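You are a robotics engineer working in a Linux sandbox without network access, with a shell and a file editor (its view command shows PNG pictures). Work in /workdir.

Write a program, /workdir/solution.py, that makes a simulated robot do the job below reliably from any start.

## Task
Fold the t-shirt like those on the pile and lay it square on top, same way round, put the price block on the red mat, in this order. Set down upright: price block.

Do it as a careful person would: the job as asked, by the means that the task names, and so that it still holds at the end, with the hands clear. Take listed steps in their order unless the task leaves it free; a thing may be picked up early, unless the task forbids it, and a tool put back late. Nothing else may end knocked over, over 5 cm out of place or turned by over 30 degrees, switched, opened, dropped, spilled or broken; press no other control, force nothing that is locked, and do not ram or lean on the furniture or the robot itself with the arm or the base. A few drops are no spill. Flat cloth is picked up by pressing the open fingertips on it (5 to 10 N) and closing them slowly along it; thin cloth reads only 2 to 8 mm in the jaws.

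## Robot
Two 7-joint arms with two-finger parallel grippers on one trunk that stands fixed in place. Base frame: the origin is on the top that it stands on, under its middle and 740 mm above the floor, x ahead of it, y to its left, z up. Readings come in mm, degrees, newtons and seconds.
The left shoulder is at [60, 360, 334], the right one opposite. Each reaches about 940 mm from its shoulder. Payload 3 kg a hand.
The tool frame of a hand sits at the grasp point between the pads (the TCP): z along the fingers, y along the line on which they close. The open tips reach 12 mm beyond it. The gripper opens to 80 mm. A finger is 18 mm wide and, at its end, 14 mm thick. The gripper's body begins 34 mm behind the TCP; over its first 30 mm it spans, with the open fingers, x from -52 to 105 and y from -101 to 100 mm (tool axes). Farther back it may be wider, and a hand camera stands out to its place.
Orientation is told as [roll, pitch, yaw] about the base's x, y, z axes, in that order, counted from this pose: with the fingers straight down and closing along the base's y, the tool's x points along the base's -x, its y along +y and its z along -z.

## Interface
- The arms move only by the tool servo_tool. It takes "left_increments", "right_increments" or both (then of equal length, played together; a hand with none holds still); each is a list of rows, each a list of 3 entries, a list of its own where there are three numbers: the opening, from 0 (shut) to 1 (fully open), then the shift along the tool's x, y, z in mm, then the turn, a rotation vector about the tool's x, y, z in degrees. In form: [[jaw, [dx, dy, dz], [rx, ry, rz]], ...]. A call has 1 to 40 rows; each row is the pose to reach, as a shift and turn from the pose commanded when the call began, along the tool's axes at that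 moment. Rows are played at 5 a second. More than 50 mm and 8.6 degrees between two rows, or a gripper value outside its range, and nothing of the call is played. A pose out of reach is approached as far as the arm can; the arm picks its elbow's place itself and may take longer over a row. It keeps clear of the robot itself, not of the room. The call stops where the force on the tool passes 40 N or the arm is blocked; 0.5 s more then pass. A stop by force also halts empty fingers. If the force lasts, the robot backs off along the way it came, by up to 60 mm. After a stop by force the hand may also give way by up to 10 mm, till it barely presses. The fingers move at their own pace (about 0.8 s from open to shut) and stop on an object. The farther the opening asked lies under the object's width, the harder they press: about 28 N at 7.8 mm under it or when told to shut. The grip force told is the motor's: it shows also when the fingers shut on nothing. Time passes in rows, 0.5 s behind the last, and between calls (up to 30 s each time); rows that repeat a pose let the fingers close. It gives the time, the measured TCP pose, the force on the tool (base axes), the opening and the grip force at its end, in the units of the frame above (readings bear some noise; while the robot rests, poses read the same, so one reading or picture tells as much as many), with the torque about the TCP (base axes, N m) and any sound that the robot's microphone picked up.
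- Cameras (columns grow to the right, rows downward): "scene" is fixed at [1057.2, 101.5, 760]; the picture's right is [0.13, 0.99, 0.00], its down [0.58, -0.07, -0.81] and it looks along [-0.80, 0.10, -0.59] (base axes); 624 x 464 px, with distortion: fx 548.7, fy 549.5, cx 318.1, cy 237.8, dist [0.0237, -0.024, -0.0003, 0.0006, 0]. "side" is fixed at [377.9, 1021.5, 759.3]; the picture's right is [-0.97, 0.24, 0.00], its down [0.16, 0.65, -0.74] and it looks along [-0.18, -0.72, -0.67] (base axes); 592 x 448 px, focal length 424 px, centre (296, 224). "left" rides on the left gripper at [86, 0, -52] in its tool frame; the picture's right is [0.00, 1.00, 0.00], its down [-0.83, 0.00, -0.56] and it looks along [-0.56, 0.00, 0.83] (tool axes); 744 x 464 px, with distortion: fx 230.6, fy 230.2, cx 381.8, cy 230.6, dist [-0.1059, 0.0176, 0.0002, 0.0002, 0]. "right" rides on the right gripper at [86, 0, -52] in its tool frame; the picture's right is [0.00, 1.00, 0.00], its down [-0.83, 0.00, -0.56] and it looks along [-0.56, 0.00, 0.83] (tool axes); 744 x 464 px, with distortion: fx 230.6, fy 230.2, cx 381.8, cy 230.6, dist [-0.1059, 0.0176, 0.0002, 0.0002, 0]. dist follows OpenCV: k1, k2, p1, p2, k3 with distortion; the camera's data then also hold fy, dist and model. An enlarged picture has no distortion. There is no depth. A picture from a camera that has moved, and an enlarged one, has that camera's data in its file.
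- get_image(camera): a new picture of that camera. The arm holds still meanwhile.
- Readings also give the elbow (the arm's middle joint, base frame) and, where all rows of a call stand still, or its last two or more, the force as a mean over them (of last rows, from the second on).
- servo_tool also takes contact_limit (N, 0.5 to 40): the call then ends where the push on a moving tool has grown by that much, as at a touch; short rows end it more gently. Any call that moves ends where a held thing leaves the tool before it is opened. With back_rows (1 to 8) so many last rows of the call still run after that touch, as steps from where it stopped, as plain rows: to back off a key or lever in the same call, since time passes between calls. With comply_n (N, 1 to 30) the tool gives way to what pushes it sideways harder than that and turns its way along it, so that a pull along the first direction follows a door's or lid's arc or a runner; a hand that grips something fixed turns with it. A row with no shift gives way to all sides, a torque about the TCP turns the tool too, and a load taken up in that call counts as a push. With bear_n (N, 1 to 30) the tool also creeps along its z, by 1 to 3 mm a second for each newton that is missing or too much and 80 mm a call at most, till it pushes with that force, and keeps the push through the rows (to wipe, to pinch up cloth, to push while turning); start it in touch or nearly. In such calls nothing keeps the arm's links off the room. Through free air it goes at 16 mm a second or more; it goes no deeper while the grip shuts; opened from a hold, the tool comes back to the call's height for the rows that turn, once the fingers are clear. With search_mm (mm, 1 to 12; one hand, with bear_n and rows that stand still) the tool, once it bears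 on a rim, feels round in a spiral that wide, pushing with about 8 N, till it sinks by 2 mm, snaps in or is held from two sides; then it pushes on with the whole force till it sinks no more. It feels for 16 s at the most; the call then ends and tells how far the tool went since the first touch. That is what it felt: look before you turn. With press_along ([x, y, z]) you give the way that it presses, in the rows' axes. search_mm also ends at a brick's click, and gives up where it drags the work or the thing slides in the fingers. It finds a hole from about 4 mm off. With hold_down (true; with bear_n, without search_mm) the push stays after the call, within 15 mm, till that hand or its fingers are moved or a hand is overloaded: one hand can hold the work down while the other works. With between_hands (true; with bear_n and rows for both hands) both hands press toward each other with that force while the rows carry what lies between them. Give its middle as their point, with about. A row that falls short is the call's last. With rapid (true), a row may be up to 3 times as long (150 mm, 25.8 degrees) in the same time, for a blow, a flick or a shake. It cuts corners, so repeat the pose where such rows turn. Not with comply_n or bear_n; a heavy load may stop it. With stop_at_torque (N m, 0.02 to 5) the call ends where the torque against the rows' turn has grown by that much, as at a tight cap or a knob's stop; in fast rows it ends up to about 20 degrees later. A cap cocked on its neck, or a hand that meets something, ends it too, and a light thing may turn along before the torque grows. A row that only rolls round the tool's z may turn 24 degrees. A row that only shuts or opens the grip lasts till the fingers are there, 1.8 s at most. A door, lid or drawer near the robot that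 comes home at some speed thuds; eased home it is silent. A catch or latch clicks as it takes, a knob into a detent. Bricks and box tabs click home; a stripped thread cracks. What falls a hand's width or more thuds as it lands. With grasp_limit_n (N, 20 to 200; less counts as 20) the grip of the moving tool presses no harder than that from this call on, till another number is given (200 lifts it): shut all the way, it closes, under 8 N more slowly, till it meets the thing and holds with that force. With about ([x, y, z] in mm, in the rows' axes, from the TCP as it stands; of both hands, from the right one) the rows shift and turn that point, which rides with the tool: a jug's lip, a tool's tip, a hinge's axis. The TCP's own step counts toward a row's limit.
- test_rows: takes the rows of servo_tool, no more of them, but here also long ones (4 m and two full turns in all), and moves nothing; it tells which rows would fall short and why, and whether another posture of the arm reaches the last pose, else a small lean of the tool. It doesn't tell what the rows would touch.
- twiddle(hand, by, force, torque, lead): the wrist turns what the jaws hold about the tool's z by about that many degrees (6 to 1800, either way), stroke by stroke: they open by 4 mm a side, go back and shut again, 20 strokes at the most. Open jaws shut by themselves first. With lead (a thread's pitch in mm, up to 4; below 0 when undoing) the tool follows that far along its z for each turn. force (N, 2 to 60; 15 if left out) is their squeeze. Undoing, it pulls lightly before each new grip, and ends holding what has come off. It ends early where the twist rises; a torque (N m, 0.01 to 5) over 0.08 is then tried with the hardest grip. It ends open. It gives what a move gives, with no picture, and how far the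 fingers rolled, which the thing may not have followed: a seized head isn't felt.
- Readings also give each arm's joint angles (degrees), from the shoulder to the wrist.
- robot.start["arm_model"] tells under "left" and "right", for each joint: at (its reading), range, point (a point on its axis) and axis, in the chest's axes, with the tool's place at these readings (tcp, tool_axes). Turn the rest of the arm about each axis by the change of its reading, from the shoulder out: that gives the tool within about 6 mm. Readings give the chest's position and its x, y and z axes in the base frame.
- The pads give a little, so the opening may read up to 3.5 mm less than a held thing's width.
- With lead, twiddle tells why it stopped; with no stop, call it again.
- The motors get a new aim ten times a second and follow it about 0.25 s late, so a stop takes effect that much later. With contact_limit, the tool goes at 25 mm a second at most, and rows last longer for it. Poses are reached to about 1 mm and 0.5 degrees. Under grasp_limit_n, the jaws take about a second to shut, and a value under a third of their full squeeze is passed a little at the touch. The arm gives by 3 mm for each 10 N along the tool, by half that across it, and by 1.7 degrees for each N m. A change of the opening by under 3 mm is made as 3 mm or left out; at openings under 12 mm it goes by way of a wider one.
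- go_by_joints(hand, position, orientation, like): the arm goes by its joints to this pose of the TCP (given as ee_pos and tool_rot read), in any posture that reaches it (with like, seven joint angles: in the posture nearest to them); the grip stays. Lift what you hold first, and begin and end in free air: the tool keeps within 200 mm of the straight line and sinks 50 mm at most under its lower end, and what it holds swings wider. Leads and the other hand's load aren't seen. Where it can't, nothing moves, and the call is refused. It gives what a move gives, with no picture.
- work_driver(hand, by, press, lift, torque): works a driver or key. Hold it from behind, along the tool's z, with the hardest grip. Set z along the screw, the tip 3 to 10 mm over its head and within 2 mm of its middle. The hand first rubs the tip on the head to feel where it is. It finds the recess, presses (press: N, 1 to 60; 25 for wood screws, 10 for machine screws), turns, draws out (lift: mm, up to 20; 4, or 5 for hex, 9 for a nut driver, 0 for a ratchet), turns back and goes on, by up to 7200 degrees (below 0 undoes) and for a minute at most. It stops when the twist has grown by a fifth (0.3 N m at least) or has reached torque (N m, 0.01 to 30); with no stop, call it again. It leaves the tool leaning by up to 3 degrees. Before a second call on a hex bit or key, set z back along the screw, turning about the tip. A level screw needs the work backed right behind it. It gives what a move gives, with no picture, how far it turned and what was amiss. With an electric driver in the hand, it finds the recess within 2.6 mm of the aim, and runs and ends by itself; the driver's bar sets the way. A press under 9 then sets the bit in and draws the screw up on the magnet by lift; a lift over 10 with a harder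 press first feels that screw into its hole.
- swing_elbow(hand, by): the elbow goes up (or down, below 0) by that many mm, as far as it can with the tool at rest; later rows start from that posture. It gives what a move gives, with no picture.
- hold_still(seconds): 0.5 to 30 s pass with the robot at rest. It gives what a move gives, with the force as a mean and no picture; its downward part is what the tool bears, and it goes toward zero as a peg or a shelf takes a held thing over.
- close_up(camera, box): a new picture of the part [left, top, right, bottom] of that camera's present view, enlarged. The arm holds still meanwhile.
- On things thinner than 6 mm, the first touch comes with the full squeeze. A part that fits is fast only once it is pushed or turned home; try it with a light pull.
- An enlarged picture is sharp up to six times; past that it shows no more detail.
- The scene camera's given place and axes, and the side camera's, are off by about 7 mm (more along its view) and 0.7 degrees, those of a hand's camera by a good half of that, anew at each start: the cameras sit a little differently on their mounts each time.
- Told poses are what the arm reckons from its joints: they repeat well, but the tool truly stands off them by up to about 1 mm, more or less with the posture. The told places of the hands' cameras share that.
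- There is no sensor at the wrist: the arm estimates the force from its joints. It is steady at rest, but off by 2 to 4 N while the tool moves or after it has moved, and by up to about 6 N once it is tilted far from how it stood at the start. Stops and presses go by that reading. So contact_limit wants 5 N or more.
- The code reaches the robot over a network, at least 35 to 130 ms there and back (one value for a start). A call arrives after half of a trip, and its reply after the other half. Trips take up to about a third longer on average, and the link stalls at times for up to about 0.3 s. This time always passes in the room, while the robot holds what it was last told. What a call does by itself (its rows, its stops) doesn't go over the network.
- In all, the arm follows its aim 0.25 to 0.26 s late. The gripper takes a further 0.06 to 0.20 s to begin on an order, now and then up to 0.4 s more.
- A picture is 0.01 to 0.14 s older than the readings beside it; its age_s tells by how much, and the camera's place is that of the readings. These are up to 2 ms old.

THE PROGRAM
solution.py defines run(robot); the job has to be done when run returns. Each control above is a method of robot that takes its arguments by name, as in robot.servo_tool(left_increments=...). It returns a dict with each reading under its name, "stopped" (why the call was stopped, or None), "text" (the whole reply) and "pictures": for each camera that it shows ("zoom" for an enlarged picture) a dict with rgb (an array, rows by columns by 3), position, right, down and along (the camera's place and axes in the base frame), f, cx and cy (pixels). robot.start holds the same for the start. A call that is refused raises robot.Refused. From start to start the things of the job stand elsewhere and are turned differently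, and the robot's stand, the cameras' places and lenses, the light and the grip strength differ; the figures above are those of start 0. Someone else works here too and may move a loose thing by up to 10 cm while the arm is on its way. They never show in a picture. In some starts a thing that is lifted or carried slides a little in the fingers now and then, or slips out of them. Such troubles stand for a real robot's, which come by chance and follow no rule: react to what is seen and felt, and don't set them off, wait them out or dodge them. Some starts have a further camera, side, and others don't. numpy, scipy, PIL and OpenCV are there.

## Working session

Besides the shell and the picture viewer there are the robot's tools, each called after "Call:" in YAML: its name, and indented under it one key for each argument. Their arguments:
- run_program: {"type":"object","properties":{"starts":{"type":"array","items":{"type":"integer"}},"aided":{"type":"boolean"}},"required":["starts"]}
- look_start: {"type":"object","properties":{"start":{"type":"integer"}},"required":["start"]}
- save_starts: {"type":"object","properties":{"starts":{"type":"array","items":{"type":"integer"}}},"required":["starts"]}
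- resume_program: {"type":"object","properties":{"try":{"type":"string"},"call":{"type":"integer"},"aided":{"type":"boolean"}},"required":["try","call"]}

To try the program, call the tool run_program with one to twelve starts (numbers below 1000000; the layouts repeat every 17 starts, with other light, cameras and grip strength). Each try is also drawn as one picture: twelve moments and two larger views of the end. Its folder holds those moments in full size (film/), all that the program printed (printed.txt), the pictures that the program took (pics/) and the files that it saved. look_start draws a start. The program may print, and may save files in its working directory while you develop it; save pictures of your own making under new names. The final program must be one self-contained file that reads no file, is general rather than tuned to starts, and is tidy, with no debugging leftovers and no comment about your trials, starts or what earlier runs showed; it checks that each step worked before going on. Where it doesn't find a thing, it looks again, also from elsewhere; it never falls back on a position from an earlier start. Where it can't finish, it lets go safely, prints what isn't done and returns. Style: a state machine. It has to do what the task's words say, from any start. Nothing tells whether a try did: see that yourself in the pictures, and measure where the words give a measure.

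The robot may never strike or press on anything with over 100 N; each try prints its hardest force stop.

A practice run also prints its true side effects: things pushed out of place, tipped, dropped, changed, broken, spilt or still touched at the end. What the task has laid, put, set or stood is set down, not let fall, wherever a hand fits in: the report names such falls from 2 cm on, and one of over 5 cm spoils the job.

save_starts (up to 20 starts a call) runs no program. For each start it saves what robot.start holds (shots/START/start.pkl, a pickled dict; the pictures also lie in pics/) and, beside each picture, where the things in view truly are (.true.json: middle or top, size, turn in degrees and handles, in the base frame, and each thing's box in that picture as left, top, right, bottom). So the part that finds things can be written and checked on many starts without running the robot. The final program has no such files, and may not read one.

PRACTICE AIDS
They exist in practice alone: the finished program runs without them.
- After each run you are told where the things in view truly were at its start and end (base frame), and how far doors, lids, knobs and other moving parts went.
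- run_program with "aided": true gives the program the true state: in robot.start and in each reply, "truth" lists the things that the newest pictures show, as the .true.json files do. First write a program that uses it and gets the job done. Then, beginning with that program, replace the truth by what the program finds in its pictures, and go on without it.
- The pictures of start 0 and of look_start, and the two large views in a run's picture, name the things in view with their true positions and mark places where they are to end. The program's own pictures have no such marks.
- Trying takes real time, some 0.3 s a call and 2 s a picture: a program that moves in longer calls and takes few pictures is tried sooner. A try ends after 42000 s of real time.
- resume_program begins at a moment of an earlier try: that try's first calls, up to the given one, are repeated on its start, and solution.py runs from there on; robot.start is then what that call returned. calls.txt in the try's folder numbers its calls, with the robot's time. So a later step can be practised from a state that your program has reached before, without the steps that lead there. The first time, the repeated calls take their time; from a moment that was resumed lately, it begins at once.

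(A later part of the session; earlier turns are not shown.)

```bash
cd /workdir; cat src/60_pile.py
```

```text
    # ------------------------------------------------------------------------ states: onto the pile

    def clear_front(self):
        """Sets the price block aside if it stands where the hands or the cloth have to pass."""
        self.pile = self.see_slab(self.pile.centre, self.pile.base)
        block = self.see_block()
        spot = self.spot_behind_tray(block) if self.home.is_in_the_middle() else self.spot_beside_pile(block)
        if spot is None:
            return self.slide_tray_out
        self.move_block(block, spot, 0.0)
        return self.clear_front

    def spot_beside_pile(self, block):
        """The nearest place that leaves the hand room to reach under the pile's top shirt."""
        def in_the_way(xy, margin):
            along, across = self.pile.local(xy)
            return along < 390 and abs(across) < 80 + margin

        if not in_the_way(block.centre, 0):
            return None
        shifts = sorted(range(-300, 301, 10), key=abs)
        spots = [np.array([self.edge - 50, block.centre[1] + shift]) for shift in shifts]
        spots = [spot for spot in spots if not in_the_way(spot, 20) and np.linalg.norm(spot - self.mat.centre) > 100]
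        reach = self.table_reach(spots[0][1] + 55)
        return min(spots, key=lambda spot: spot[1] + 55 > reach)

    def spot_behind_tray(self, block):
        """With the pile in the middle, tray and block wait at the table's left end while the t-shirt is folded."""
        self.aside = self.aside or max(self.table_reach(560.0) - 100, 370.0)
        spot = np.array([self.edge + self.OVERHANG - Slab.LENGTH - 52, self.aside + 40])
        return spot if np.linalg.norm(block.centre - spot) > 20 else None

    def slide_tray_out(self):
        """Pushes the pile's top shirt forward from behind, so that a finger can get under its fold."""
        pile = self.pile
        tray = self.see_slab(pile.centre, pile.base)
        short = self.SLID_OUT - pile.local(tray.centre)[0]
        if short < 8:
            return self.fetch_tray
        options, costs = [], []
        for offset, swing, tilt, side in itertools.product((0, 25, 50, 70), (0, 12, 24), (0, -10, 10), (-1, 1)):
            axes = jaws_along_x(side, tilt, -swing, tray.angle)
            contact = tray.point(-Slab.LENGTH / 2 - 4, offset)
            push = (tray.centre - contact) / (Slab.LENGTH / 2 + 4)

            def way(forward, z, **more):
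                return tip_at(at(contact - 14 * tray.along + forward * push, tray.base + z), axes, **more)
            options.append([way(-16, 68), way(-16, 9, step=20), way(short, 9, step=8),
                            way(short - 8, 9), way(short - 8, 78)])
            costs.append(0.2 * (offset + swing + abs(tilt)))
        plan = self.body.plan({"left": options}, {"left": costs})
        self.body.begin(plan)
        self.body.move({"left": [Way(jaw=0, rows=3)]})
        self.body.move(plan.ways)
        return self.slide_tray_out

    def ferry(self, source, target, height):
        """Carries the tray, held by its fold, between the pile and the table's front edge."""
        depth = 28 if source.base else min(31, source.point(Slab.LENGTH / 2)[0] - self.edge - 5)
        if depth < 25:
            raise Setback("the tray does not overhang the front edge")
        options = []
        for side in (1, -1):
            ways = source.hook(side, depth) if source.base else source.clamp(side, depth)
            for slab, out, step in ((source, False, 12), (source, True, 22), (target, True, 22), (target, False, 22)):
                over = Slab([max(slab.centre[0], 295), slab.centre[1]], slab.angle / 2, 0) if out else slab
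                ways.append(over.way(side, 0, 4, Slab.THICKNESS, depth, 0, height - over.base, step=step))
            options.append(ways + target.release(side, depth))
        plan = self.body.plan({"left": options})
        self.body.begin(plan)
        self.body.move(plan.part(0, 5))
        try:
            self.shut(["left"])
            if abs(self.body.gap("left") - Slab.THICKNESS + 8) > 4:
                raise Missed("the fingers do not hold the tray alone")
        except Missed:
            back = plan.ways["left"][3::-1]
            self.body.move({"left": [Way(jaw=back[-1].jaw, rows=4)] + back})
            raise
        self.carry(plan.part(5, 6))
        self.carry(plan.part(6, 9))
        self.carry(plan.part(9, 11))
        self.body.move(plan.part(11))

    def fetch_tray(self):
        """Lays the pile's top shirt at the front edge: beside the folded one, or well aside while there is none."""
        last = self.tray or self.pile
        tray = self.see_slab(last.centre, last.base)
        if self.tray is None and self.pile.local(tray.centre)[0] < self.SLID_OUT - 12:
            return self.slide_tray_out
        y = self.aside if self.packet is None else self.packet.centre[1] + 235
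        desk = Slab([self.edge + self.OVERHANG - Slab.LENGTH / 2, y], 0, 0)
        self.ferry(tray, desk, 150)
        self.tray = desk
        if self.packet is not None:
            return self.check_packet
        return self.lift_heap if self.holder is None else self.take_tip

    def load_tray(self):
        """Lifts the folded shirt by both ends of its fold and lays it on the tray, collar first."""
        packet = self.packet
        tray = self.tray = self.see_slab(self.tray.centre, 0)
        options, costs = {}, {}
        for hand, side in SIDE.items():
            across = packet.sides.mean() + 70 * side
            end = (self.edge + 2 - packet.point(0, across)[0]) / packet.along[0]
            gripped = packet.length / 2 - end
            hanging = max(packet.length, packet.sun_to_fold + 120) - gripped
            if gripped < 8:
                raise Setback("the fold does not overhang the front edge")
            grip, goal = packet.point(end, across), tray.point(Slab.LENGTH / 2 - self.BARE - gripped, 70 * side)
            options[hand], costs[hand] = [], []
            for first, tilt, second, last in itertools.product((0, 12), (15, 30, 45), (0, 15, 30), (35, 45)):
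                def way(xy, z, tilt, yaw, swing, **more):
                    return tip_at(at(xy, z), jaws_along_x(side, tilt, -side * swing, yaw), **more)

                def taking(forward, z, tilt, **more):
                    return way(grip + forward * packet.along, z, tilt, packet.angle, first, **more)

                def laying(forward, z, tilt, **more):
                    return way(goal + forward * tray.along, Slab.THICKNESS + z, tilt, tray.angle, second, **more)
                ready = taking(43, 34, 62)
                options[hand].append([
                    Way(ready.position + [10, 50 * side, 60], ready.axes, 1.0),
                    ready, taking(0, 8, 62, step=15), taking(-5, 50, 45, step=20),
                    taking(-50, 150, 20, step=25), taking(-110, hanging + 70, 5, step=25),
                    laying(-hanging - 25, hanging + 48, tilt, step=30),
                    laying(-hanging - 19, hanging + 14, tilt, step=15),
                    laying(21 - hanging, hanging - 18, max(tilt, 20), step=15),
                    laying(-0.53 * hanging, 0.63 * hanging, max(tilt, 30), step=20),
                    laying(-40, 60, last, step=20), laying(0, 19, last, step=15),
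                    laying(0, 28, last, jaw=0.35, rows=3), laying(gripped + 22, 28, last, step=12),
                    laying(gripped + 30, 130, 30)])
                costs[hand].append(0.5 * first + 0.3 * (tilt + second + 45 - last))
        plan = self.body.plan(options, costs)
        self.body.begin(plan)
        self.body.move(plan.part(0, 3))
        self.shut(HANDS)
        self.carry(plan.part(3, 7))
        self.carry(plan.part(7, 12))
        self.carry(plan.part(12))
        self.see_sun(tray.centre, Slab.THICKNESS + 20)
        return self.shove_pile_home if self.home.is_in_the_middle() else self.return_tray

    def shirt_offset(self, slab):
        """How far the folded shirt that lies on a pressed one is from being flush with its fold and its sides."""
        packet = self.packet
        sun = slab.local(self.see_sun(slab.centre, slab.base + Slab.THICKNESS + 20).centre)
        return sun + [min(packet.sun_to_fold, 114) - Slab.LENGTH / 2, packet.sides.mean() - packet.sun[1]]

    def return_tray(self):
        """Takes the tray back to the pile, with the folded shirt on it."""
        last = self.tray
        self.tray = self.search("tray", lambda picture: find_covered_slab(picture, self.edge, last), last.centre)
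        self.ferry(self.tray, Slab(self.pile.point(self.SLID_OUT - 10), self.pile.angle, self.pile.base), 160)
        self.tray = None
        return self.push_tray_home

    def push_tray_home(self):
        """Pushes the tray back till it is flush with the shirts under it."""
        pile, options, costs = self.pile, [], []
        for yaw, lean in itertools.product((0, 180), (30, 40, 20)):
            axes = tool(pile.angle + yaw, lean * np.cos(np.radians(yaw)))

            def way(forward, z, **more):
                return tip_at(at(pile.point(Slab.LENGTH / 2 + forward), pile.base + z), axes, **more)
            options.append([way(90, 80, jaw=1.0), way(90, 11), way(4, 11, step=8), way(35, 13), way(50, 100)])
            costs.append(0.4 * abs(lean - 30))
        plan = self.body.plan({"left": options}, {"left": costs})
        self.body.begin(plan)
        self.body.move(plan.ways)
        return self.square_shirt if self.holder is None else self.take_tip

    def square_shirt(self):
        """Draws the folded shirt by the middle of its fold till its edges lie over those of the pile."""
        pile, top = self.pile, 3 * Slab.THICKNESS
        offset = self.shirt_offset(pile)
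        if offset[0] > -14 and abs(offset[1]) < 12 or offset[0] > 10 or self.repeats > 4:
            if -20 < offset[0] < 32 and abs(offset[1]) < 20:
                self.undone.remove(STACK)
            return self.put_block
        rolled = 0.4 * np.clip(-offset[0] - 45, 0, 30)
        opening, forward = ((26, 0), (40, 4), (52, 8), (40, -8), (64, 0))[self.repeats if offset[0] < -25 else 0]
        fold = pile.point(Slab.LENGTH / 2 + offset[0] - 8 + rolled + forward, offset[1])
        goal = pile.point(Slab.LENGTH / 2 - 3 + forward)
        options, costs = [], []
        for side, swing, tilt in itertools.product((1, -1), (0, -10, 10, -20, 20, -30), (0, 8)):
            axes = jaws_along_x(side, tilt, swing, pile.angle)

            def way(xy, z, **more):
                return tip_at(at(xy, top + z), axes, **more)
            hover = way(fold, 8).position - 12 * axes[:, 2]
            options.append([Way(hover + 55 * UP, axes), Way(hover), way(goal, 10 + 0.1 * abs(swing), step=6),
                            Way(jaw=0.3, rows=3), way(goal, 80, step=20)])
            costs.append(1.6 * abs(swing) + 1.5 * tilt)
        plan = self.body.plan({"left": options}, {"left": costs})
        self.pinch(plan, opening / 80, 7)
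        self.carry(plan.part(2))
        return self.square_shirt

    # ------------------------------------------------------------------------ states: a pile in the middle of the table

    def see_rest_of_pile(self):
        """Finds the pile while its top shirt is borrowed."""
        rest = self.see_slab(self.pile.centre, Slab.THICKNESS)
        self.pile = Slab(rest.centre, rest.angle, self.home.base)

    def shove(self, goal):
        """Pushes what is left of the pile toward a pose with two open fingers, as far as one hand reaches."""
        body, (side, path) = self.body, self.pile.shoved_to(goal)
        behind = 8 + (FOLDED_WIDTH if side % 180 else Slab.LENGTH) / 2

        def way(slab, gap, offset=0, flip=0):
            ahead = direction(slab.angle + side)
            xy = slab.centre - (behind + gap) * ahead + offset * leftward(ahead)
            return Way(at(xy, 19), tool(slab.angle + side + flip), step=20 if gap > 0 else 10)

        choices = list(itertools.product((0, 14, -14), (0, 180)))
        free = [hand for hand in HANDS if hand != self.holder]
        for count, hand in itertools.product(range(len(path), 1, -2), free):
            options = [[way(path[0], 12, *choice)] + [way(slab, -5, *choice) for slab in path[:count]]
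                       for choice in choices]
            options = [[Way(ways[0].position + [35, 0, 80], ways[0].axes)] + ways for ways in options]
            with contextlib.suppress(NoRoom):
                plan = body.plan({hand: options}, {hand: [abs(offset) + flip / 18 for offset, flip in choices]})
                if plan.clearance > 0:
                    break
        else:
            return False
        body.begin(plan)
        body.move({hand: [Way(jaw=1.0, rows=3)]})
        body.move(plan.ways, may_stop=True)
        self.pile = min(path, key=lambda slab: np.linalg.norm(way(slab, -5).position - body.position(hand)))
        clear = body.position(hand) - at(15 * direction(self.pile.angle + side), 0)
        body.move({hand: [Way(clear), Way(clear + [30, 0, 90])]})
        return True

    def shove_pile_aside(self):
        """Pushes the pile to the right, while the right hand holds the t-shirt out of the way."""
        if not self.repeats:
            self.hang_at(np.array([400.0, -570.0, 640.0]))
        self.see_rest_of_pile()
        if not self.pile.is_in_the_middle():
            self.body.rest("left")
            self.hang_at(self.hanging_place("right"))
            return self.take_tip
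        if not self.shove(Slab([self.edge - 100, -430], 0, 0)):
            raise NoRoom("the pile cannot be pushed aside")
        return self.shove_pile_aside

    def shove_pile_home(self):
        """Pushes the pile back to where it stood."""
        self.see_rest_of_pile()
        away = np.linalg.norm(self.pile.centre - self.home.centre)
        if away > 20 + 2 * self.repeats and self.shove(self.home):
            return self.shove_pile_home
        if away > 45:
            self.undone.append("put the pile back where it stood")
        return self.return_tray

    # ------------------------------------------------------------------------ states: the price block

    def move_block(self, block, goal, level):
        """Carries the price block low over the table and sets it down on a surface at height `level`."""
        grip, options, costs, widths = 17.0, [], [], []
        choices = itertools.product((0, 90, 180, 270), (0, 20, -20, 35), range(-90, 91, 30), (0, 50))
        for offset, pitch, spin, bow in choices:
            width = BLOCK_SIZE[0] if offset % 180 else BLOCK_SIZE[1]
            yaw, middle = block.angle + offset, (block.centre + goal) / 2 + [bow, 0]
            options.append([
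                Way(at(block.centre, 140), tool(yaw, max(pitch, 0)), 1.0), Way(at(block.centre, 105), tool(yaw, pitch)),
                Way(at(block.centre, 58), jaw=min((width + 32) / 80, 1.0)), Way(at(block.centre, grip)),
                Way(at(block.centre, grip + 17), step=10),
                Way(at(middle, grip + 17), tool(yaw + spin / 2, pitch), step=25),
                Way(at(goal, grip + 17), tool(yaw + spin, pitch), step=25), Way(at(goal, grip + level - 8)),
                Way(at(goal, 140))])
            askew = abs(wrap(block.angle + spin, 90))
            costs.append(0.2 * (width + abs(pitch) + askew) + 0.05 * (abs(spin) + bow))
            widths.append(width)
        self.body.room.pile, self.body.room.pile_top = self.pile, 3 * Slab.THICKNESS + (38 if level else 0)
        try:
            plan = self.body.plan({"left": options}, {"left": costs})
            self.body.begin(plan)
        finally:
            self.body.room.pile = None
        width = widths[plan.option["left"]]
        again = find_block(self.picture("left"), self.edge)
        if self.repeats < 2 and (again is None or np.linalg.norm(again.centre - block.centre) > 11):
            raise Missed("the price block is no longer where it was seen")
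        self.body.move(plan.part(1, 3))
        self.body.move(plan.part(3, 4), contact_limit=8)
        self.shut(["left"])
        if abs(self.body.gap("left") - width) > 6:
            raise Missed("the price block sits askew in the fingers")
        self.block_place = goal
        self.carry(plan.part(4, 7), contact_limit=9)
        if self.body.move(plan.part(7, 8), may_stop=True, contact_limit=7):
            self.block_place = block.centre
            self.carry({"left": plan.ways["left"][6:3:-1]})
            raise Setback("nothing was felt under the price block")
        self.body.move({"left": [Way(jaw=min((width + 18) / 80, 1.0), rows=4), Way(at(goal, 140), step=25)]})

    def put_block(self):
        """Carries the price block to the mat, till it is seen to stand in its middle."""
        self.mat = self.see_mat(self.mat.centre)
        block = self.see_block()
        if np.abs(self.mat.local(block.centre)).max() < 10:
            self.undone.remove(PLACE)
            return None
        self.move_block(block, self.mat.centre, MAT_SIZE[2])
        return self.put_block

    # ------------------------------------------------------------------------ the machine

    def after(self, state, setback):
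        """The state that follows a setback: the same one again, a new start with the shirt, or none."""
        folding = (self.lift_heap, self.start_over, self.lay_out, self.lift_far_end, self.take_tip, self.spread_hem,
                   self.lay_flat, self.measure_shirt, self.fold_left_side, self.fold_right_side, self.fold_in_half,
                   self.check_packet)
        start_over = self.start_over if self.tries[self.start_over] < self.MOST_RESTARTS else None
        if state == self.load_tray:
            return self.check_packet if self.tries[state] % 3 else start_over
        if state == self.shove_pile_aside:
            return start_over
        harmless = isinstance(setback, Missed) or state not in folding + (self.fetch_tray, self.return_tray)
        if harmless and self.repeats < self.MOST_REPEATS:
            return state
        return start_over if state in folding else None

    def step(self, state):
        """Runs one state and gives the next; after a setback the hands are first emptied and drawn back."""
        self.tries[state] += 1
        try:
            return state()
        except (Setback, ValueError, IndexError) as setback:  # the latter two: an outline that cannot be measured
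            print("Setback in %s: %s" % (state.__name__, setback))
            with contextlib.suppress(Setback):
                self.let_go()
            return self.after(state, setback)

    def run(self):
        state = self.survey
        while state is not None and self.tries[state] < self.MOST_TRIES:
            following = self.step(state)
            state, self.repeats = following, self.repeats + 1 if following == state else 0
        with contextlib.suppress(Setback):
            self.let_go()
        if self.tray is not None:
            self.undone.append("put the pile's top shirt back")
        print("Not done: %s." % "; ".join(self.undone) if self.undone else "The job is done.")


def run(robot):
    Job(robot).run()
```

```bash
cd /workdir; cat src/50_job.py | head -290
```

```text
# ---------------------------------------------------------------------------- the job

class Job:
    """The state machine. Each state is a method that does one step, checks it and names the next state."""

    PINCH_FORCE = 7.0
    CREASE = {"left": 96.0, "right": 86.0}  # from the shirt's middle line to where each side is turned over
    SLID_OUT = 42.0  # how far the tray stands out from the pile when it is taken
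    OVERHANG = 48.0  # how far it stands out over the table's front edge
    BARE = 4.0  # how much of it the folded shirt leaves uncovered
    MOST_REPEATS, MOST_RESTARTS, MOST_TRIES = 5, 6, 30

    def __init__(self, robot):
        self.body = Body(robot)
        self.grey, self.misalignment = {}, {}  # of each camera
        self.edge = None  # x of the table's front edge
        self.pile = self.home = None  # the pile's top shirt as it lies on the pile, and as it lay at first
        self.tray = self.aside = None  # that shirt while it is borrowed, and the y at which it may wait
        self.mat = self.block_place = None
        self.shirt_place = np.array([280.0, 0.0])  # where to look first
        self.layout = self.packet = None  # the t-shirt lying flat, and folded
        self.holder = self.dropped = None  # the hand that it hangs from, and where that hand let go
        self.span = 0.0  # between the hands that hold it out
        self.swaps = 0  # changes of hand that are due before it is spread
        self.regrips = self.layings = 0
        self.tries, self.repeats = collections.Counter(), 0  # of each state, and of this one in a row
        self.undone = [FOLD, STACK, PLACE]

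    # ------------------------------------------------------------------------ looking

    def picture(self, camera):
        """A new picture, with what is known of the camera's colour cast and its seat on the mount."""
        picture = Picture(self.body.call("get_image", camera=camera)["pictures"][camera], self.grey.get(camera))
        picture.position -= self.misalignment.get(camera, np.zeros(2)) @ picture.frame[:2]
        self.grey[camera] = picture.grey
        return picture

    def look_down(self, xy, height=490.0, yaws=(0, 45, -45, 90, -90)):
        """A picture from a hand's camera that looks straight down on a place."""
        hand = OTHER[self.holder] if self.holder else "left" if xy[1] > -230 else "right"
        xy = np.array([xy[0], SIDE[hand] * max(SIDE[hand] * xy[1], -230)])
        options = [[Way(at(xy + 42 * direction(yaw), height - 91), tool(yaw, 34))] for yaw in yaws]
        self.body.begin(self.body.plan({hand: options}, {hand: [0.4 * abs(yaw) for yaw in yaws]}))
        if self.body.jaw[hand] < 1:
            self.body.move({hand: [Way(jaw=1.0, rows=2)]})
        return self.picture(hand)

    def search(self, name, finder, near=None, height=490.0):
        """Looks for a thing where it was last seen, then all along the table."""
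        places = [np.array([300.0, y]) for y in (620, 0, -400, 330)]
        for place in ([] if near is None else [near]) + places:
            found = finder(self.look_down(place, height if place is near else 490.0))
            if found is not None and np.linalg.norm(self.within_view(found.centre) - place) > 0.3 * height:
                found = finder(self.look_down(self.within_view(found.centre), height))
            if found is not None:
                return found
        raise Setback("the %s was not found" % name)

    @staticmethod
    def within_view(xy):
        """The nearest place that a hand's camera can get above."""
        return np.array([max(xy[0], 170.0), xy[1]])

    def find_shirt(self, picture, z):
        return find_shirt(picture, self.edge, [slab for slab in (self.pile, self.tray) if slab], z)

    def see_shirt(self, z=4.0):
        shirt = self.search("shirt", lambda picture: self.find_shirt(picture, z), self.shirt_place)
        self.shirt_place = np.array([np.clip(shirt.centre[0], 260, 400), shirt.centre[1]])
        return shirt

    def see_slab(self, near, base):
        return self.search("pile's top shirt", lambda picture: find_slab(picture, self.edge, base, near),
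                           self.within_view(near + [50, 0]))

    def see_sun(self, near, z):
        return self.search("shirt's print", lambda picture: find_sun(picture, self.edge, z, near),
                           self.within_view(near))

    def see_mat(self, near=None):
        return self.search("red mat", lambda picture: find_mat(picture, self.edge), near)

    def see_block(self):
        """Finds the price block from high up, then measures it from close by."""
        def finder(picture):
            return find_block(picture, self.edge)

        near = np.array([self.edge - 110, self.pile.centre[1] + 80]) if self.block_place is None else self.block_place
        block = self.search("price block", finder, self.search("price block", finder, near).centre, 290.0)
        self.block_place = block.centre
        return block

    # ------------------------------------------------------------------------ gripping

    def shut(self, hands, slowly=False, **options):
        """Shuts the grippers and checks that each has something in it."""
        body = self.body
        for _ in range(4):
            ways = {hand: [Way(jaw=body.jaw[hand] / 2), Way(jaw=0)] if slowly else [Way(jaw=0, rows=3)]
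                    for hand in hands}
            if body.move(ways, may_stop=True, **options) and min(map(body.grip, hands)) > 2.5:
                break
        if not all(map(body.holds, hands)):
            raise Missed("the fingers shut on nothing")

    def pinch(self, plan, opening=0.4, lift=14):
        """Begins a plan whose second waypoint lies just above flat cloth, and pinches the cloth up there."""
        body, above = self.body, {hand: ways[1].position for hand, ways in plan.ways.items()}
        body.begin(plan)
        body.move({hand: [Way(p + 20 * UP, jaw=opening), Way(p, step=20)] for hand, p in above.items()})
        body.move({hand: [Way(p + 7.5 * body.axes(hand)[:, 2], step=1.5)] for hand, p in above.items()},
                  may_stop=True, contact_limit=10)
        body.move({hand: [Way(rows=5)] for hand in above}, may_stop=True, bear_n=self.PINCH_FORCE)
        self.shut(list(above), slowly=True, bear_n=self.PINCH_FORCE)
        self.carry({hand: [Way(body.position(hand) + lift * UP, step=14)] for hand in above}, Missed, may_stop=True)

    def carry(self, ways, failure=Setback, **options):
        """Moves hands that hold something, and checks that those that stay shut still hold it."""
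        self.body.move(ways, **options)
        if any(self.body.jaw[hand] == 0 and not self.body.holds(hand) for hand in ways):
            raise failure("it slipped out of the fingers")

    def let_go(self):
        """Lowers what the hands hold to the table, opens them and draws them back."""
        body = self.body

        def move(ways, **options):
            if ways:
                body.move(ways, may_stop=True, **options)

        def places(hands):
            return [(hand, body.position(hand)) for hand in hands]

        holding = [hand for hand in HANDS if body.holds(hand)]
        move({hand: [Way([np.clip(p[0], 290, self.edge - 70), p[1], 170], step=30)]
              for hand, p in places(holding) if p[2] > 190})
        move({hand: [Way(at(p, min(p[2], 18 if body.gap(hand) > 20 else 45)))] for hand, p in places(holding)},
             contact_limit=9)
        busy = [hand for hand, p in places(HANDS) if body.jaw[hand] == 0 or p[2] < 130]
        move({hand: [Way(jaw=min(max(body.jaw[hand], body.gap(hand) / 80 + 0.3), 1.0), rows=3)] for hand in busy})
        back = {hand: p - 50 * body.axes(hand)[:, 2] for hand, p in places(busy)}
        move({hand: [Way(p, step=20), Way(at(p, max(p[2], 150)))] for hand, p in back.items()})
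        self.holder = None

    # ------------------------------------------------------------------------ states: getting to know the table

    def survey(self):
        """Lets each hand's camera see the table's colour, then finds the front edge, the mat and the pile."""
        self.look_down(np.array([300.0, -400.0]))
        self.look_down(np.array([300.0, 330.0]))
        self.edge = self.body.room.front_edge = self.measure_front_edge()
        self.align_camera()
        self.pile = self.search("pile", lambda picture: find_slab(picture, self.edge, 2 * Slab.THICKNESS))
        self.home = self.pile
        return self.clear_front if self.home.is_in_the_middle() else self.lift_heap

    def measure_front_edge(self):
        for y in (0.0, 300.0, -200.0):
            picture = self.look_down(np.array([610.0, y]), 260)
            seen = find_rim(picture, Grid((300, 700), (y - 200, y + 200), 1.0), 0)
            felt = seen and self.feel_front_edge(seen, 250.0)
            if felt:
                return felt
        raise Setback("the table's front edge was not found")

    def feel_front_edge(self, seen, y):
        """Touches the table's rim with the side of the shut fingers."""
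        start = np.array([seen + 9 + 18, y, FINGERTIP - 14])
        self.body.room.front_edge = seen
        self.body.begin(self.body.plan({"left": [[Way(start + [10, 0, 90], tool(0))]]}))
        self.body.move({"left": [Way(jaw=0), Way(start, step=25), Way(rows=2)]})
        touched = not self.body.move({"left": [Way(start - [45, 0, 0], step=1.6)]}, may_stop=True, contact_limit=7)
        felt = self.body.position("left")[0] - 9
        self.body.move({"left": [Way(start), Way(start + [0, 0, 90], jaw=1.0)]})
        return felt if touched and felt < seen + 12 else None

    def table_reach(self, y):
        """How far toward `y` the table reaches on the left."""
        picture = self.look_down(np.array([self.edge - 70, y + 130]), 230)
        rim = find_rim(picture, Grid((self.edge - 130, self.edge - 10), (y - 200, y + 130), 1.0), 1)
        return y if rim is None else min(y, rim - 5)

    def align_camera(self):
        """Finds the mat, and from two views of it half a turn apart, how the left camera sits on its mount."""
        self.mat = self.see_mat()
        pictures = [self.look_down(self.mat.centre, yaws=[yaw]) for yaw in (90, -90)]
        first, second = (find_mat(picture, self.edge) for picture in pictures)
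        if first and second:
            turned = pictures[0].frame[:2, :2] - pictures[1].frame[:2, :2]
            error = np.linalg.solve(turned.T, first.centre - second.centre)
            self.misalignment["left"] = self.misalignment.get("left", 0) + error
            self.mat.centre = (first.centre + second.centre) / 2

    # ------------------------------------------------------------------------ states: from the heap to a flat shirt

    @staticmethod
    def hanging_place(hand):
        return np.array([350.0, 140.0 * SIDE[hand], 690.0])

    @staticmethod
    def pinches(shirt, tip):
        """The ways to pinch the shirt just inside a point of its outline, as (waypoints, yaw, cost)."""
        inward = inward_from(shirt, tip)
        for twist, pitch in itertools.product(range(-180, 180, 30), (0, 15, -15, 28, -28)):
            axes = tool(heading(inward) + twist, pitch)
            hover = at(tip + 25 * inward, 2) - (FINGERTIP + 9 + 0.2 * abs(pitch)) * axes[:, 2]
            yield ([Way(hover + 60 * UP, axes), Way(hover)], heading(inward) + twist,
                   0.35 * abs(wrap(twist, 180)) + 0.5 * abs(pitch))

    def on_table(self, shirt):
        """The part of the shirt's outline that has the table under it."""
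        return shirt.outline[shirt.outline[:, 0] < self.edge - 12]

    def far_corner(self, shirt, bearing):
        return max(self.on_table(shirt), key=lambda point: point @ direction(bearing))

    def lift(self, hand, shirt, tip, swaps):
        """Takes the shirt by one point and lets it hang from there."""
        goal, options, costs = self.hanging_place(hand), [], []
        for ways, yaw, cost in self.pinches(shirt, tip):
            options.append(ways + [Way(at(tip + 0.3 * (goal[:2] - tip), 200)), Way(goal, tool(yaw))])
            costs.append(cost)
        plan = self.body.plan({hand: options}, {hand: costs})
        self.pinch(plan, 0.5)
        self.holder, self.swaps, self.regrips = hand, swaps, 0
        self.layout = self.packet = None
        self.undone = [FOLD, STACK, PLACE]
        self.carry(plan.part(2))
        return self.make_room() or self.take_tip

    def make_room(self):
        """The state that clears the middle of the table, if anything lies there."""
        if self.tray is not None and self.tray.is_in_the_middle():
            return self.fetch_tray if self.home.is_in_the_middle() else self.return_tray
        return self.shove_pile_aside if self.pile.is_in_the_middle() else None

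    def lift_heap(self):
        """Takes up the crumpled shirt by the end that is likeliest a sleeve."""
        heap = self.see_shirt(10.0)
        return self.lift("right", heap, find_lobe(heap), 0)

    def start_over(self):
        """Takes up a shirt that lies wrong: by its better sleeve if it lies open, else by either corner in turn."""
        shirt = self.see_shirt(8.0)
        folded, printed, count = self.layout is not None, shirt.sun is not None, self.tries[self.start_over]
        hand = "right" if self.make_room() else HANDS[count % 2]
        if folded or shirt.area < 0.75 * SHIRT_WIDTH * SHIRT_LENGTH:
            corner = self.far_corner(shirt, SIDE[hand] * (145 if folded and printed else 65))
            return self.lift(hand, shirt, corner, 1 + folded)
        sleeves = {hand: self.far_corner(shirt, side * (-65 if printed else 65)) for hand, side in SIDE.items()}
        if count < 3 and not self.make_room():
            hand = max(HANDS, key=lambda hand: abs(sleeves[hand][1] - shirt.centre[1]))
        return self.lift(hand, shirt, sleeves[hand], 0)

    def lay_out(self):
        """Drags the hanging shirt out along the table and lets it go, so that its lowest end lies free."""
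        side = SIDE[self.holder]
        self.look_down(np.array([300.0, -540.0 * side]))
        self.hang_at([270, -240 * side, 590], [270, -240 * side, 500], [385, 310 * side, 75], lean=35)
        self.dropped, self.shirt_place = self.body.position(self.holder)[:2], np.array([310.0, 0.0])
        self.let_go()
        return self.lift_far_end

    def lift_far_end(self):
        """Takes the dragged-out shirt by the end that hung lowest."""
        shirt = self.see_shirt(8.0)
        tip = max(self.on_table(shirt), key=lambda point: np.linalg.norm(point - self.dropped))
        return self.lift("left" if self.dropped[1] < 0 else "right", shirt, tip, max(self.swaps - 1, 0))

    def take_sleeves(self, shirt, corners):
        """Takes a shirt that lies on its diagonal by the free sleeve and by the far corner across from it."""
        free = HANDS[np.argmin([corner[0] for corner in corners])]
        tips = {free: corners[HANDS.index(free)], OTHER[free]: self.far_corner(shirt, -65 * SIDE[free])}
        apart = tips["left"] - tips["right"]
        self.span, swing = np.clip(np.linalg.norm(apart) - 20, 300, 375), 90 - heading(apart)
        options, costs = {}, {}
        for hand, side in SIDE.items():
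            goal, options[hand], costs[hand] = np.array([340, side * self.span / 2]), [], []
            for (ways, yaw, cost), share in itertools.product(self.pinches(shirt, tips[hand]), (1, 0)):
                options[hand].append(ways + [Way(at((ways[1].position[:2] + goal) / 2, 220)),
                                             Way(at(goal, 440), tool(yaw + share * swing))])
                costs[hand].append(cost + 5 * (1 - share))
        plan = self.body.plan(options, costs)
        self.pinch(plan, 0.5)
        self.holder, self.regrips = OTHER[free], self.regrips + 1
        self.carry(plan.part(2))
        return self.spread_hem

    def see_tips(self, hand, level, again=False):
        """Looks up at the hanging shirt from three places at height `level` with the free hand's camera."""
```

```bash
cd /workdir; cat src/50_job.py | tail -n +291
```

```text
        side, holder = SIDE[hand], self.body.position(self.holder)
        ways = [Way(at(holder[:2] + [x, side * y], level), tool(-side * (90 + a), -75), 1.0)
                for x, y, a in ((215, 140, 35), (120, 215, 18), (0, 240, 0))]
        if again and self.body.position(hand)[0] < ways[1].position[0]:
            ways.reverse()
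        plan = self.body.plan({hand: [ways]}, placed=[hand] if again else [])
        if not again:
            self.body.begin(plan)
        pictures = []
        for way in ways:
            if np.linalg.norm(way.position - self.body.position(hand)) > 10 or self.body.jaw[hand] < 1:
                self.body.move({hand: [way]})
            pictures.append(self.picture(hand))
        tips = find_hanging_tips(pictures, holder)
        if not tips:
            raise Setback("the hanging shirt was not seen")
        return tips

    def spin(self, hand, angle):
        """Turns a hanging shirt about the vertical, whichever way round the wrist allows."""
        axes, angles = self.body.here(hand).axes, (angle, angle - 360 * np.sign(angle))
        options = [[Way(axes=turn(UP, a * k / 8) @ axes) for k in range(1, 9)] for a in angles]
        plan = self.body.plan({hand: options}, {hand: [0.05 * abs(a) for a in angles]}, placed=[hand])
        steps = int(abs(angles[plan.option[hand]]) / 20) + 1
        self.body.spin_by(hand, angles[plan.option[hand]], steps)

    def choose_tip(self, tips, axis):
        """Of the lowest tips, the sleeve: it hangs nearer the middle than the hem's corner, which curls round it."""
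        low = tips[:1] if self.swaps or self.repeats else [tip for tip in tips if tip[2] < tips[0][2] + 30]
        outward = unit(np.mean(low, 0)[:2] - axis)
        return min(low, key=lambda tip: (tip[:2] - axis) @ (outward - SIDE[self.holder] * leftward(outward)))

    @staticmethod
    def free_side(tip, tips, axis):
        """The heading from which a tip can be reached past the others."""
        away = sum((unit((tip - other)[:2]) for other in tips if other is not tip), np.zeros(2))
        return heading(unit(away) + unit(tip[:2] - axis))

    def take_tip(self):
        """The free hand takes one of the hanging shirt's low tips; after a miss, from below and by more cloth."""
        hand, holder = OTHER[self.holder], self.body.position(self.holder)
        side, axis, level = SIDE[hand], holder[:2], holder[2] - 420
        tips = self.see_tips(hand, level)
        if tips[0][2] < level - 10:
            level = max(tips[0][2] - 50, 160.0)
            tips = self.see_tips(hand, level, again=True)
        tip = self.choose_tip(tips, axis)
        free_side = self.free_side(tip, tips, axis)
        if abs(wrap(free_side - 75 * side)) > 30 and np.linalg.norm(tip[:2] - axis) + 40 * len(tips) > 80:
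            self.spin(self.holder, wrap(75 * side - free_side))
            tips = self.see_tips(hand, level, again=True)
            tip = self.choose_tip(tips, axis)
            free_side = self.free_side(tip, tips, axis)
        self.span = min(holder[2] - tip[2] - 60, 430.0)
        bearings, options = side * np.array([45, 60, 75, 90, 105]), []
        for bearing in bearings:
            axes = tool(bearing + 180, -80)
            goal = tip + 14 * UP + self.repeats * (7 * UP + 7 * axes[:, 2])
            below = goal - 45 * self.repeats * UP
            ready = Way(below - 110 * axes[:, 2], axes, 1.0 if self.repeats else 0.8)
            options.append([ready, Way(below, step=25), Way(goal, step=20)])
        plan = self.body.plan({hand: options}, {hand: 0.4 * np.abs(wrap(bearings - free_side))}, placed=[hand])
        self.body.move(plan.ways)
        try:
            self.shut([hand])
        except Missed:
            self.body.move({hand: [Way(jaw=0.8, rows=2), plan.ways[hand][0]]})
            return self.lay_out if self.repeats else self.take_tip
        return self.spread_hem

    def hang_at(self, *places, lean=0.0):
        """Carries the hanging shirt through the places, with the fingers down or leaning toward the other arm."""
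        hand, twists = self.holder, (0, 40, -40, 80, -80)
        yaw, leaning = heading(self.body.here(hand).axes[:, 1]) - 90, turn([-SIDE[hand], 0, 0], lean)
        options = [[Way(place, leaning @ tool(yaw + twist), step=40) for place in places] for twist in twists]
        self.carry(self.body.plan({hand: options}, {hand: 0.1 * np.abs(twists)}, placed=[hand]).ways)

    def hang_from(self, hand):
        """The other hand lets go, and this one lifts the shirt to where it hangs free."""
        free, self.holder = OTHER[hand], hand
        self.body.move({free: [Way(jaw=1.0, rows=3), Way(self.body.position(free) + [0, 70 * SIDE[free], 40])]})
        self.hang_at(self.hanging_place(hand))
        return self.take_tip

    def spread_hem(self):
        """Holds the shirt out between the hands and drags it down so that its lower edge lies free."""
        near, far = 195.0, self.edge - 55
        shift, options, costs = 20 * SIDE[OTHER[self.holder]], {}, {}
        for hand, side in SIDE.items():
            upright = tool(heading(self.body.here(hand).axes[:, 1]) - 90)
            options[hand], costs[hand] = [], []
            for twist, tilt in itertools.product((0, -40, 40, -80, 80), (30, 45, 60)):
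                def axes(share):
                    return turn([0, 1, 0], share * tilt) @ turn(UP, twist) @ upright
                y, lift = side * self.span / 2 + shift, 0 if hand == self.holder else 24
                options[hand].append([
                    Way([340, y, 440 + lift], axes(0.4)), Way([near, y, 385 + lift], axes(1), step=35),
                    Way([near, y, 330 + lift], step=25), Way([near + 85, y, 250 + lift], step=25),
                    Way([near + 170, y, 168 + lift], axes(0.5), step=25), Way([far, y, 115], axes(0.3), step=25),
                    Way([far - 8, 0.92 * y, 55], axes(0.2), step=25), Way(jaw=0.6, rows=2),
                    Way([far + 12, 0.92 * y, 170])])
                costs[hand].append(0.15 * abs(twist) + 0.1 * tilt)
        plan = self.body.plan(options, costs, placed=HANDS)
        self.body.move(plan.part(0, 1))
        holding = [hand for hand in HANDS if self.body.holds(hand)]
        if not holding:
            raise Setback("the shirt slipped out of the fingers")
        if len(holding) == 1:
            return self.hang_from(holding[0])
        if self.swaps:
            self.swaps -= 1
            return self.hang_from(OTHER[self.holder])
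        self.carry(plan.part(1))
        self.holder, self.shirt_place, self.layings = None, np.array([300.0, 0.0]), 0
        return self.lay_flat

    def lay_flat(self):
        """Lifts the shirt by its hem corners and draws it over the front edge, toward the robot."""
        shirt = self.see_shirt()
        near = NearEdge(shirt)
        corners = near.corners
        if near.is_shoulder and self.regrips < 2 and not self.layings:
            return self.take_sleeves(shirt, corners)
        if not near.is_hem:
            raise Setback("the hem does not lie free")
        across = unit(corners[0] - corners[1])
        inward, yaw = -leftward(across), heading(across) - 90
        slants = (0, 0), (0, 12), (20, 15), (35, 22), (35, 30)
        edge, options, costs = self.edge, {}, {}
        for (hand, side), corner in zip(SIDE.items(), corners):
            spot, y, end = corner - 22 * side * across + 22 * inward, 134 * side, edge - 338
            options[hand], costs[hand] = [], []
            for (twist, swing), last in itertools.product(slants, (15, 25, 35)):
                axes = jaws_along_x(side, 0, side * swing, yaw + side * twist)
                hover = at(spot, 2) - (FINGERTIP + 8 + 0.2 * swing) * axes[:, 2]
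                options[hand].append([
                    Way(hover + 43 * UP, axes), Way(hover),
                    Way([max(spot[0] + 60, edge - 140), (y + spot[1]) / 2, 170]),
                    Way([edge - 80, y, 330], jaws_along_x(side)), Way([edge - 30, y, 470]), Way([edge + 60, y, 450]),
                    Way([edge + 60, y, 250]), Way([edge + 10, y, 80]),
                    Way([edge - 100, y, 45], jaws_along_x(side, last), step=35),
                    Way([end, y, 22 + 0.4 * last], step=30), Way(jaw=0.4, rows=3),
                    Way([end + 10, y, 62], jaws_along_x(side, 40)), Way([end + 140, y, 130])])
                costs[hand].append(0.7 * swing + 0.1 * twist + 0.2 * last)
        plan = self.body.plan(options, costs)
        self.pinch(plan)
        self.carry(plan.part(2, 6))
        self.carry(plan.part(6))
        self.shirt_place, self.layings = np.array([edge - 130, 0.0]), self.layings + 1
        return self.measure_shirt

    # ------------------------------------------------------------------------ states: folding

    def measure_shirt(self):
        """Checks that the shirt lies flat, print down, sleeves out, and with its shoulders over the front edge."""
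        shirt = self.see_shirt()
        layout = Layout(shirt)
        if shirt.sun is not None:
            raise Setback("the shirt lies with its print up")
        sleeves = [max(layout.reach(side, along) for along in range(270, 380, 10)) for side in (1, -1)]
        if min(sleeves) < 176:
            raise Setback("a sleeve is turned in")
        if layout.widths.min() < SHIRT_WIDTH - 40 or not 330 < self.edge - layout.hem[0] < layout.length - 8:
            if self.layings > 1:
                raise Setback("the shirt does not lie flat")
            return self.lay_flat
        self.layout = layout
        return self.fold_left_side

    def fold_left_side(self):
        self.fold_side("left")
        return self.fold_right_side

    def fold_right_side(self):
        self.fold_side("right")
        return self.fold_in_half

    def sleeve_spot(self, side):
        """Where to pinch a sleeve: how far from the hem, and how far from the middle line."""
        layout = self.layout
        stations = np.arange(280.0, min(335.0, self.edge - 40 - layout.hem[0]), 4.0)
        reach = ndimage.minimum_filter1d([layout.reach(side, along) for along in stations], 5)
        best = np.argmax(reach - 0.15 * np.abs(stations - 315))
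        return stations[best], reach[best] - 16 - 5 * self.repeats

    def fold_side(self, own):
        """Two hands, one at the hem and one at the sleeve, turn a side over toward the middle."""
        layout, side, crease = self.layout, SIDE[own], self.CREASE[own]
        retry = self.repeats % 3
        near = max(22.0, 105 - layout.hem[0]) + 10 * retry
        spots = {OTHER[own]: (near, layout.reach(side, near) - 14 - 3 * retry), own: self.sleeve_spot(side)}
        options, costs = {}, {}
        for hand, (along, out) in spots.items():
            radius, options[hand], costs[hand] = out - crease, [], []
            for yaw, pitch, lean in itertools.product((0, 180), (0, -12, 12, -22, 22), (20, 0)):
                axes, spot = tool(heading(layout.along) + yaw, pitch), layout.point(along, side * out)
                ways = [Way(at(spot, 70), axes), Way(at(spot, 22))]
                for angle in range(30, 181, 30):
                    x, z = direction(angle)
                    leaning = turn(at(layout.along, 0), side * lean * max(-x, 0)) @ axes
                    height = 6 + 0.85 * radius * z + (8 + lean / 3) * (angle > 140)
                    ways.append(tip_at(at(layout.point(along, side * (crease + radius * x)), height), leaning, step=20))
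                end = ways[-1].position - at(15 * side * layout.across, 0)
                ways += [Way(jaw=0.4, rows=3), Way(end + 10 * UP, step=12), Way(end + at(10 * layout.along, 50), axes),
                         Way(end + at(90 * layout.along, 90))]
                options[hand].append(ways)
                costs[hand].append(0.3 * abs(pitch) - 0.5 * lean)
        plan = self.body.plan(options, costs)
        self.pinch(plan)
        self.carry(plan.part(2))

    def fold_in_half(self):
        """Takes the shoulders where they overhang the front edge and folds them back onto the hem."""
        strip = Layout(self.see_shirt(8.0))
        if max(strip.reach(side, along) for side in (1, -1) for along in range(0, 400, 10)) > FOLDED_WIDTH / 2 + 16:
            raise Setback("a side of the shirt is not turned in")
        edge, yaw = self.edge, heading(strip.along)
        crease, options, costs = edge + 12, {}, {}
        for hand, side in SIDE.items():
            out = side * np.clip(strip.reach(side, edge - 5 - strip.hem[0]) - 7 - 8 * self.repeats, 48, 68)
            gripped = (edge - strip.point(0, out)[0]) / strip.along[0]
            radius = np.clip(gripped - 200, 185, 198)
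            start = strip.point(gripped, out)
            shift = out * strip.across[0]
            options[hand], costs[hand] = [], []
            for last, swing in itertools.product((-25, -12, 0, 12), (0, 8, 16)):
                def way(x, z, tilt, **more):
                    axes = jaws_along_x(side, tilt, -side * swing, yaw)
                    return tip_at(at(start + (x - edge) * strip.along, z), axes, **more)
                ways = [way(edge + 45, 30, 62), way(edge + 2, 4, 62, step=15), way(edge + 40, 32, 50, step=20)]
                ways.insert(0, Way(ways[0].position + [10, 50 * side, 60], ways[0].axes, 1.0))
                arc = ((28, 35, 1.0), (55, 30, 0.96), (80, 25, 0.92),
                       (105, min(15, last + 25), 0.88), (130, min(10, last + 25), 0.86))
                for angle, tilt, share in arc:
                    x, z = share * radius * direction(angle)
                    ways.append(way(crease + shift + x, 10 + z, tilt, step=30))
                end_x = crease + shift - (radius - 32)
                ways += [way(end_x + 18, 75, last, step=25), way(end_x, 32, last, step=15), Way(jaw=0.5, rows=3),
                         way(end_x - 22, 42, last, step=10), way(end_x - 22, 100, last), way(end_x + 50, 160, last)]
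                options[hand].append(ways)
                costs[hand].append(0.3 * (last + 25) + 0.6 * swing)
        plan = self.body.plan(options, costs)
        self.body.begin(plan)
        self.body.move(plan.part(0, 3))
        self.shut(HANDS)
        self.carry(plan.part(3, 7))
        self.carry(plan.part(7, 11))
        self.carry(plan.part(11))
        self.shirt_place = np.array([edge - 80, strip.point(400)[1]])
        return self.check_packet

    def check_packet(self):
        """Measures the folded shirt; one that is not neat is opened and folded anew."""
        packet = self.packet = Packet(self.see_shirt(12.0))
        if not packet.is_neat(2 * self.tries[self.start_over] + 6 * (self.tray is not None)):
            raise Setback("the shirt is not folded neatly")
        self.undone = [STACK, PLACE]
        if self.tray is None:
            return self.clear_front
        return self.load_tray if self.tray.is_in_the_middle() else self.fetch_tray
```

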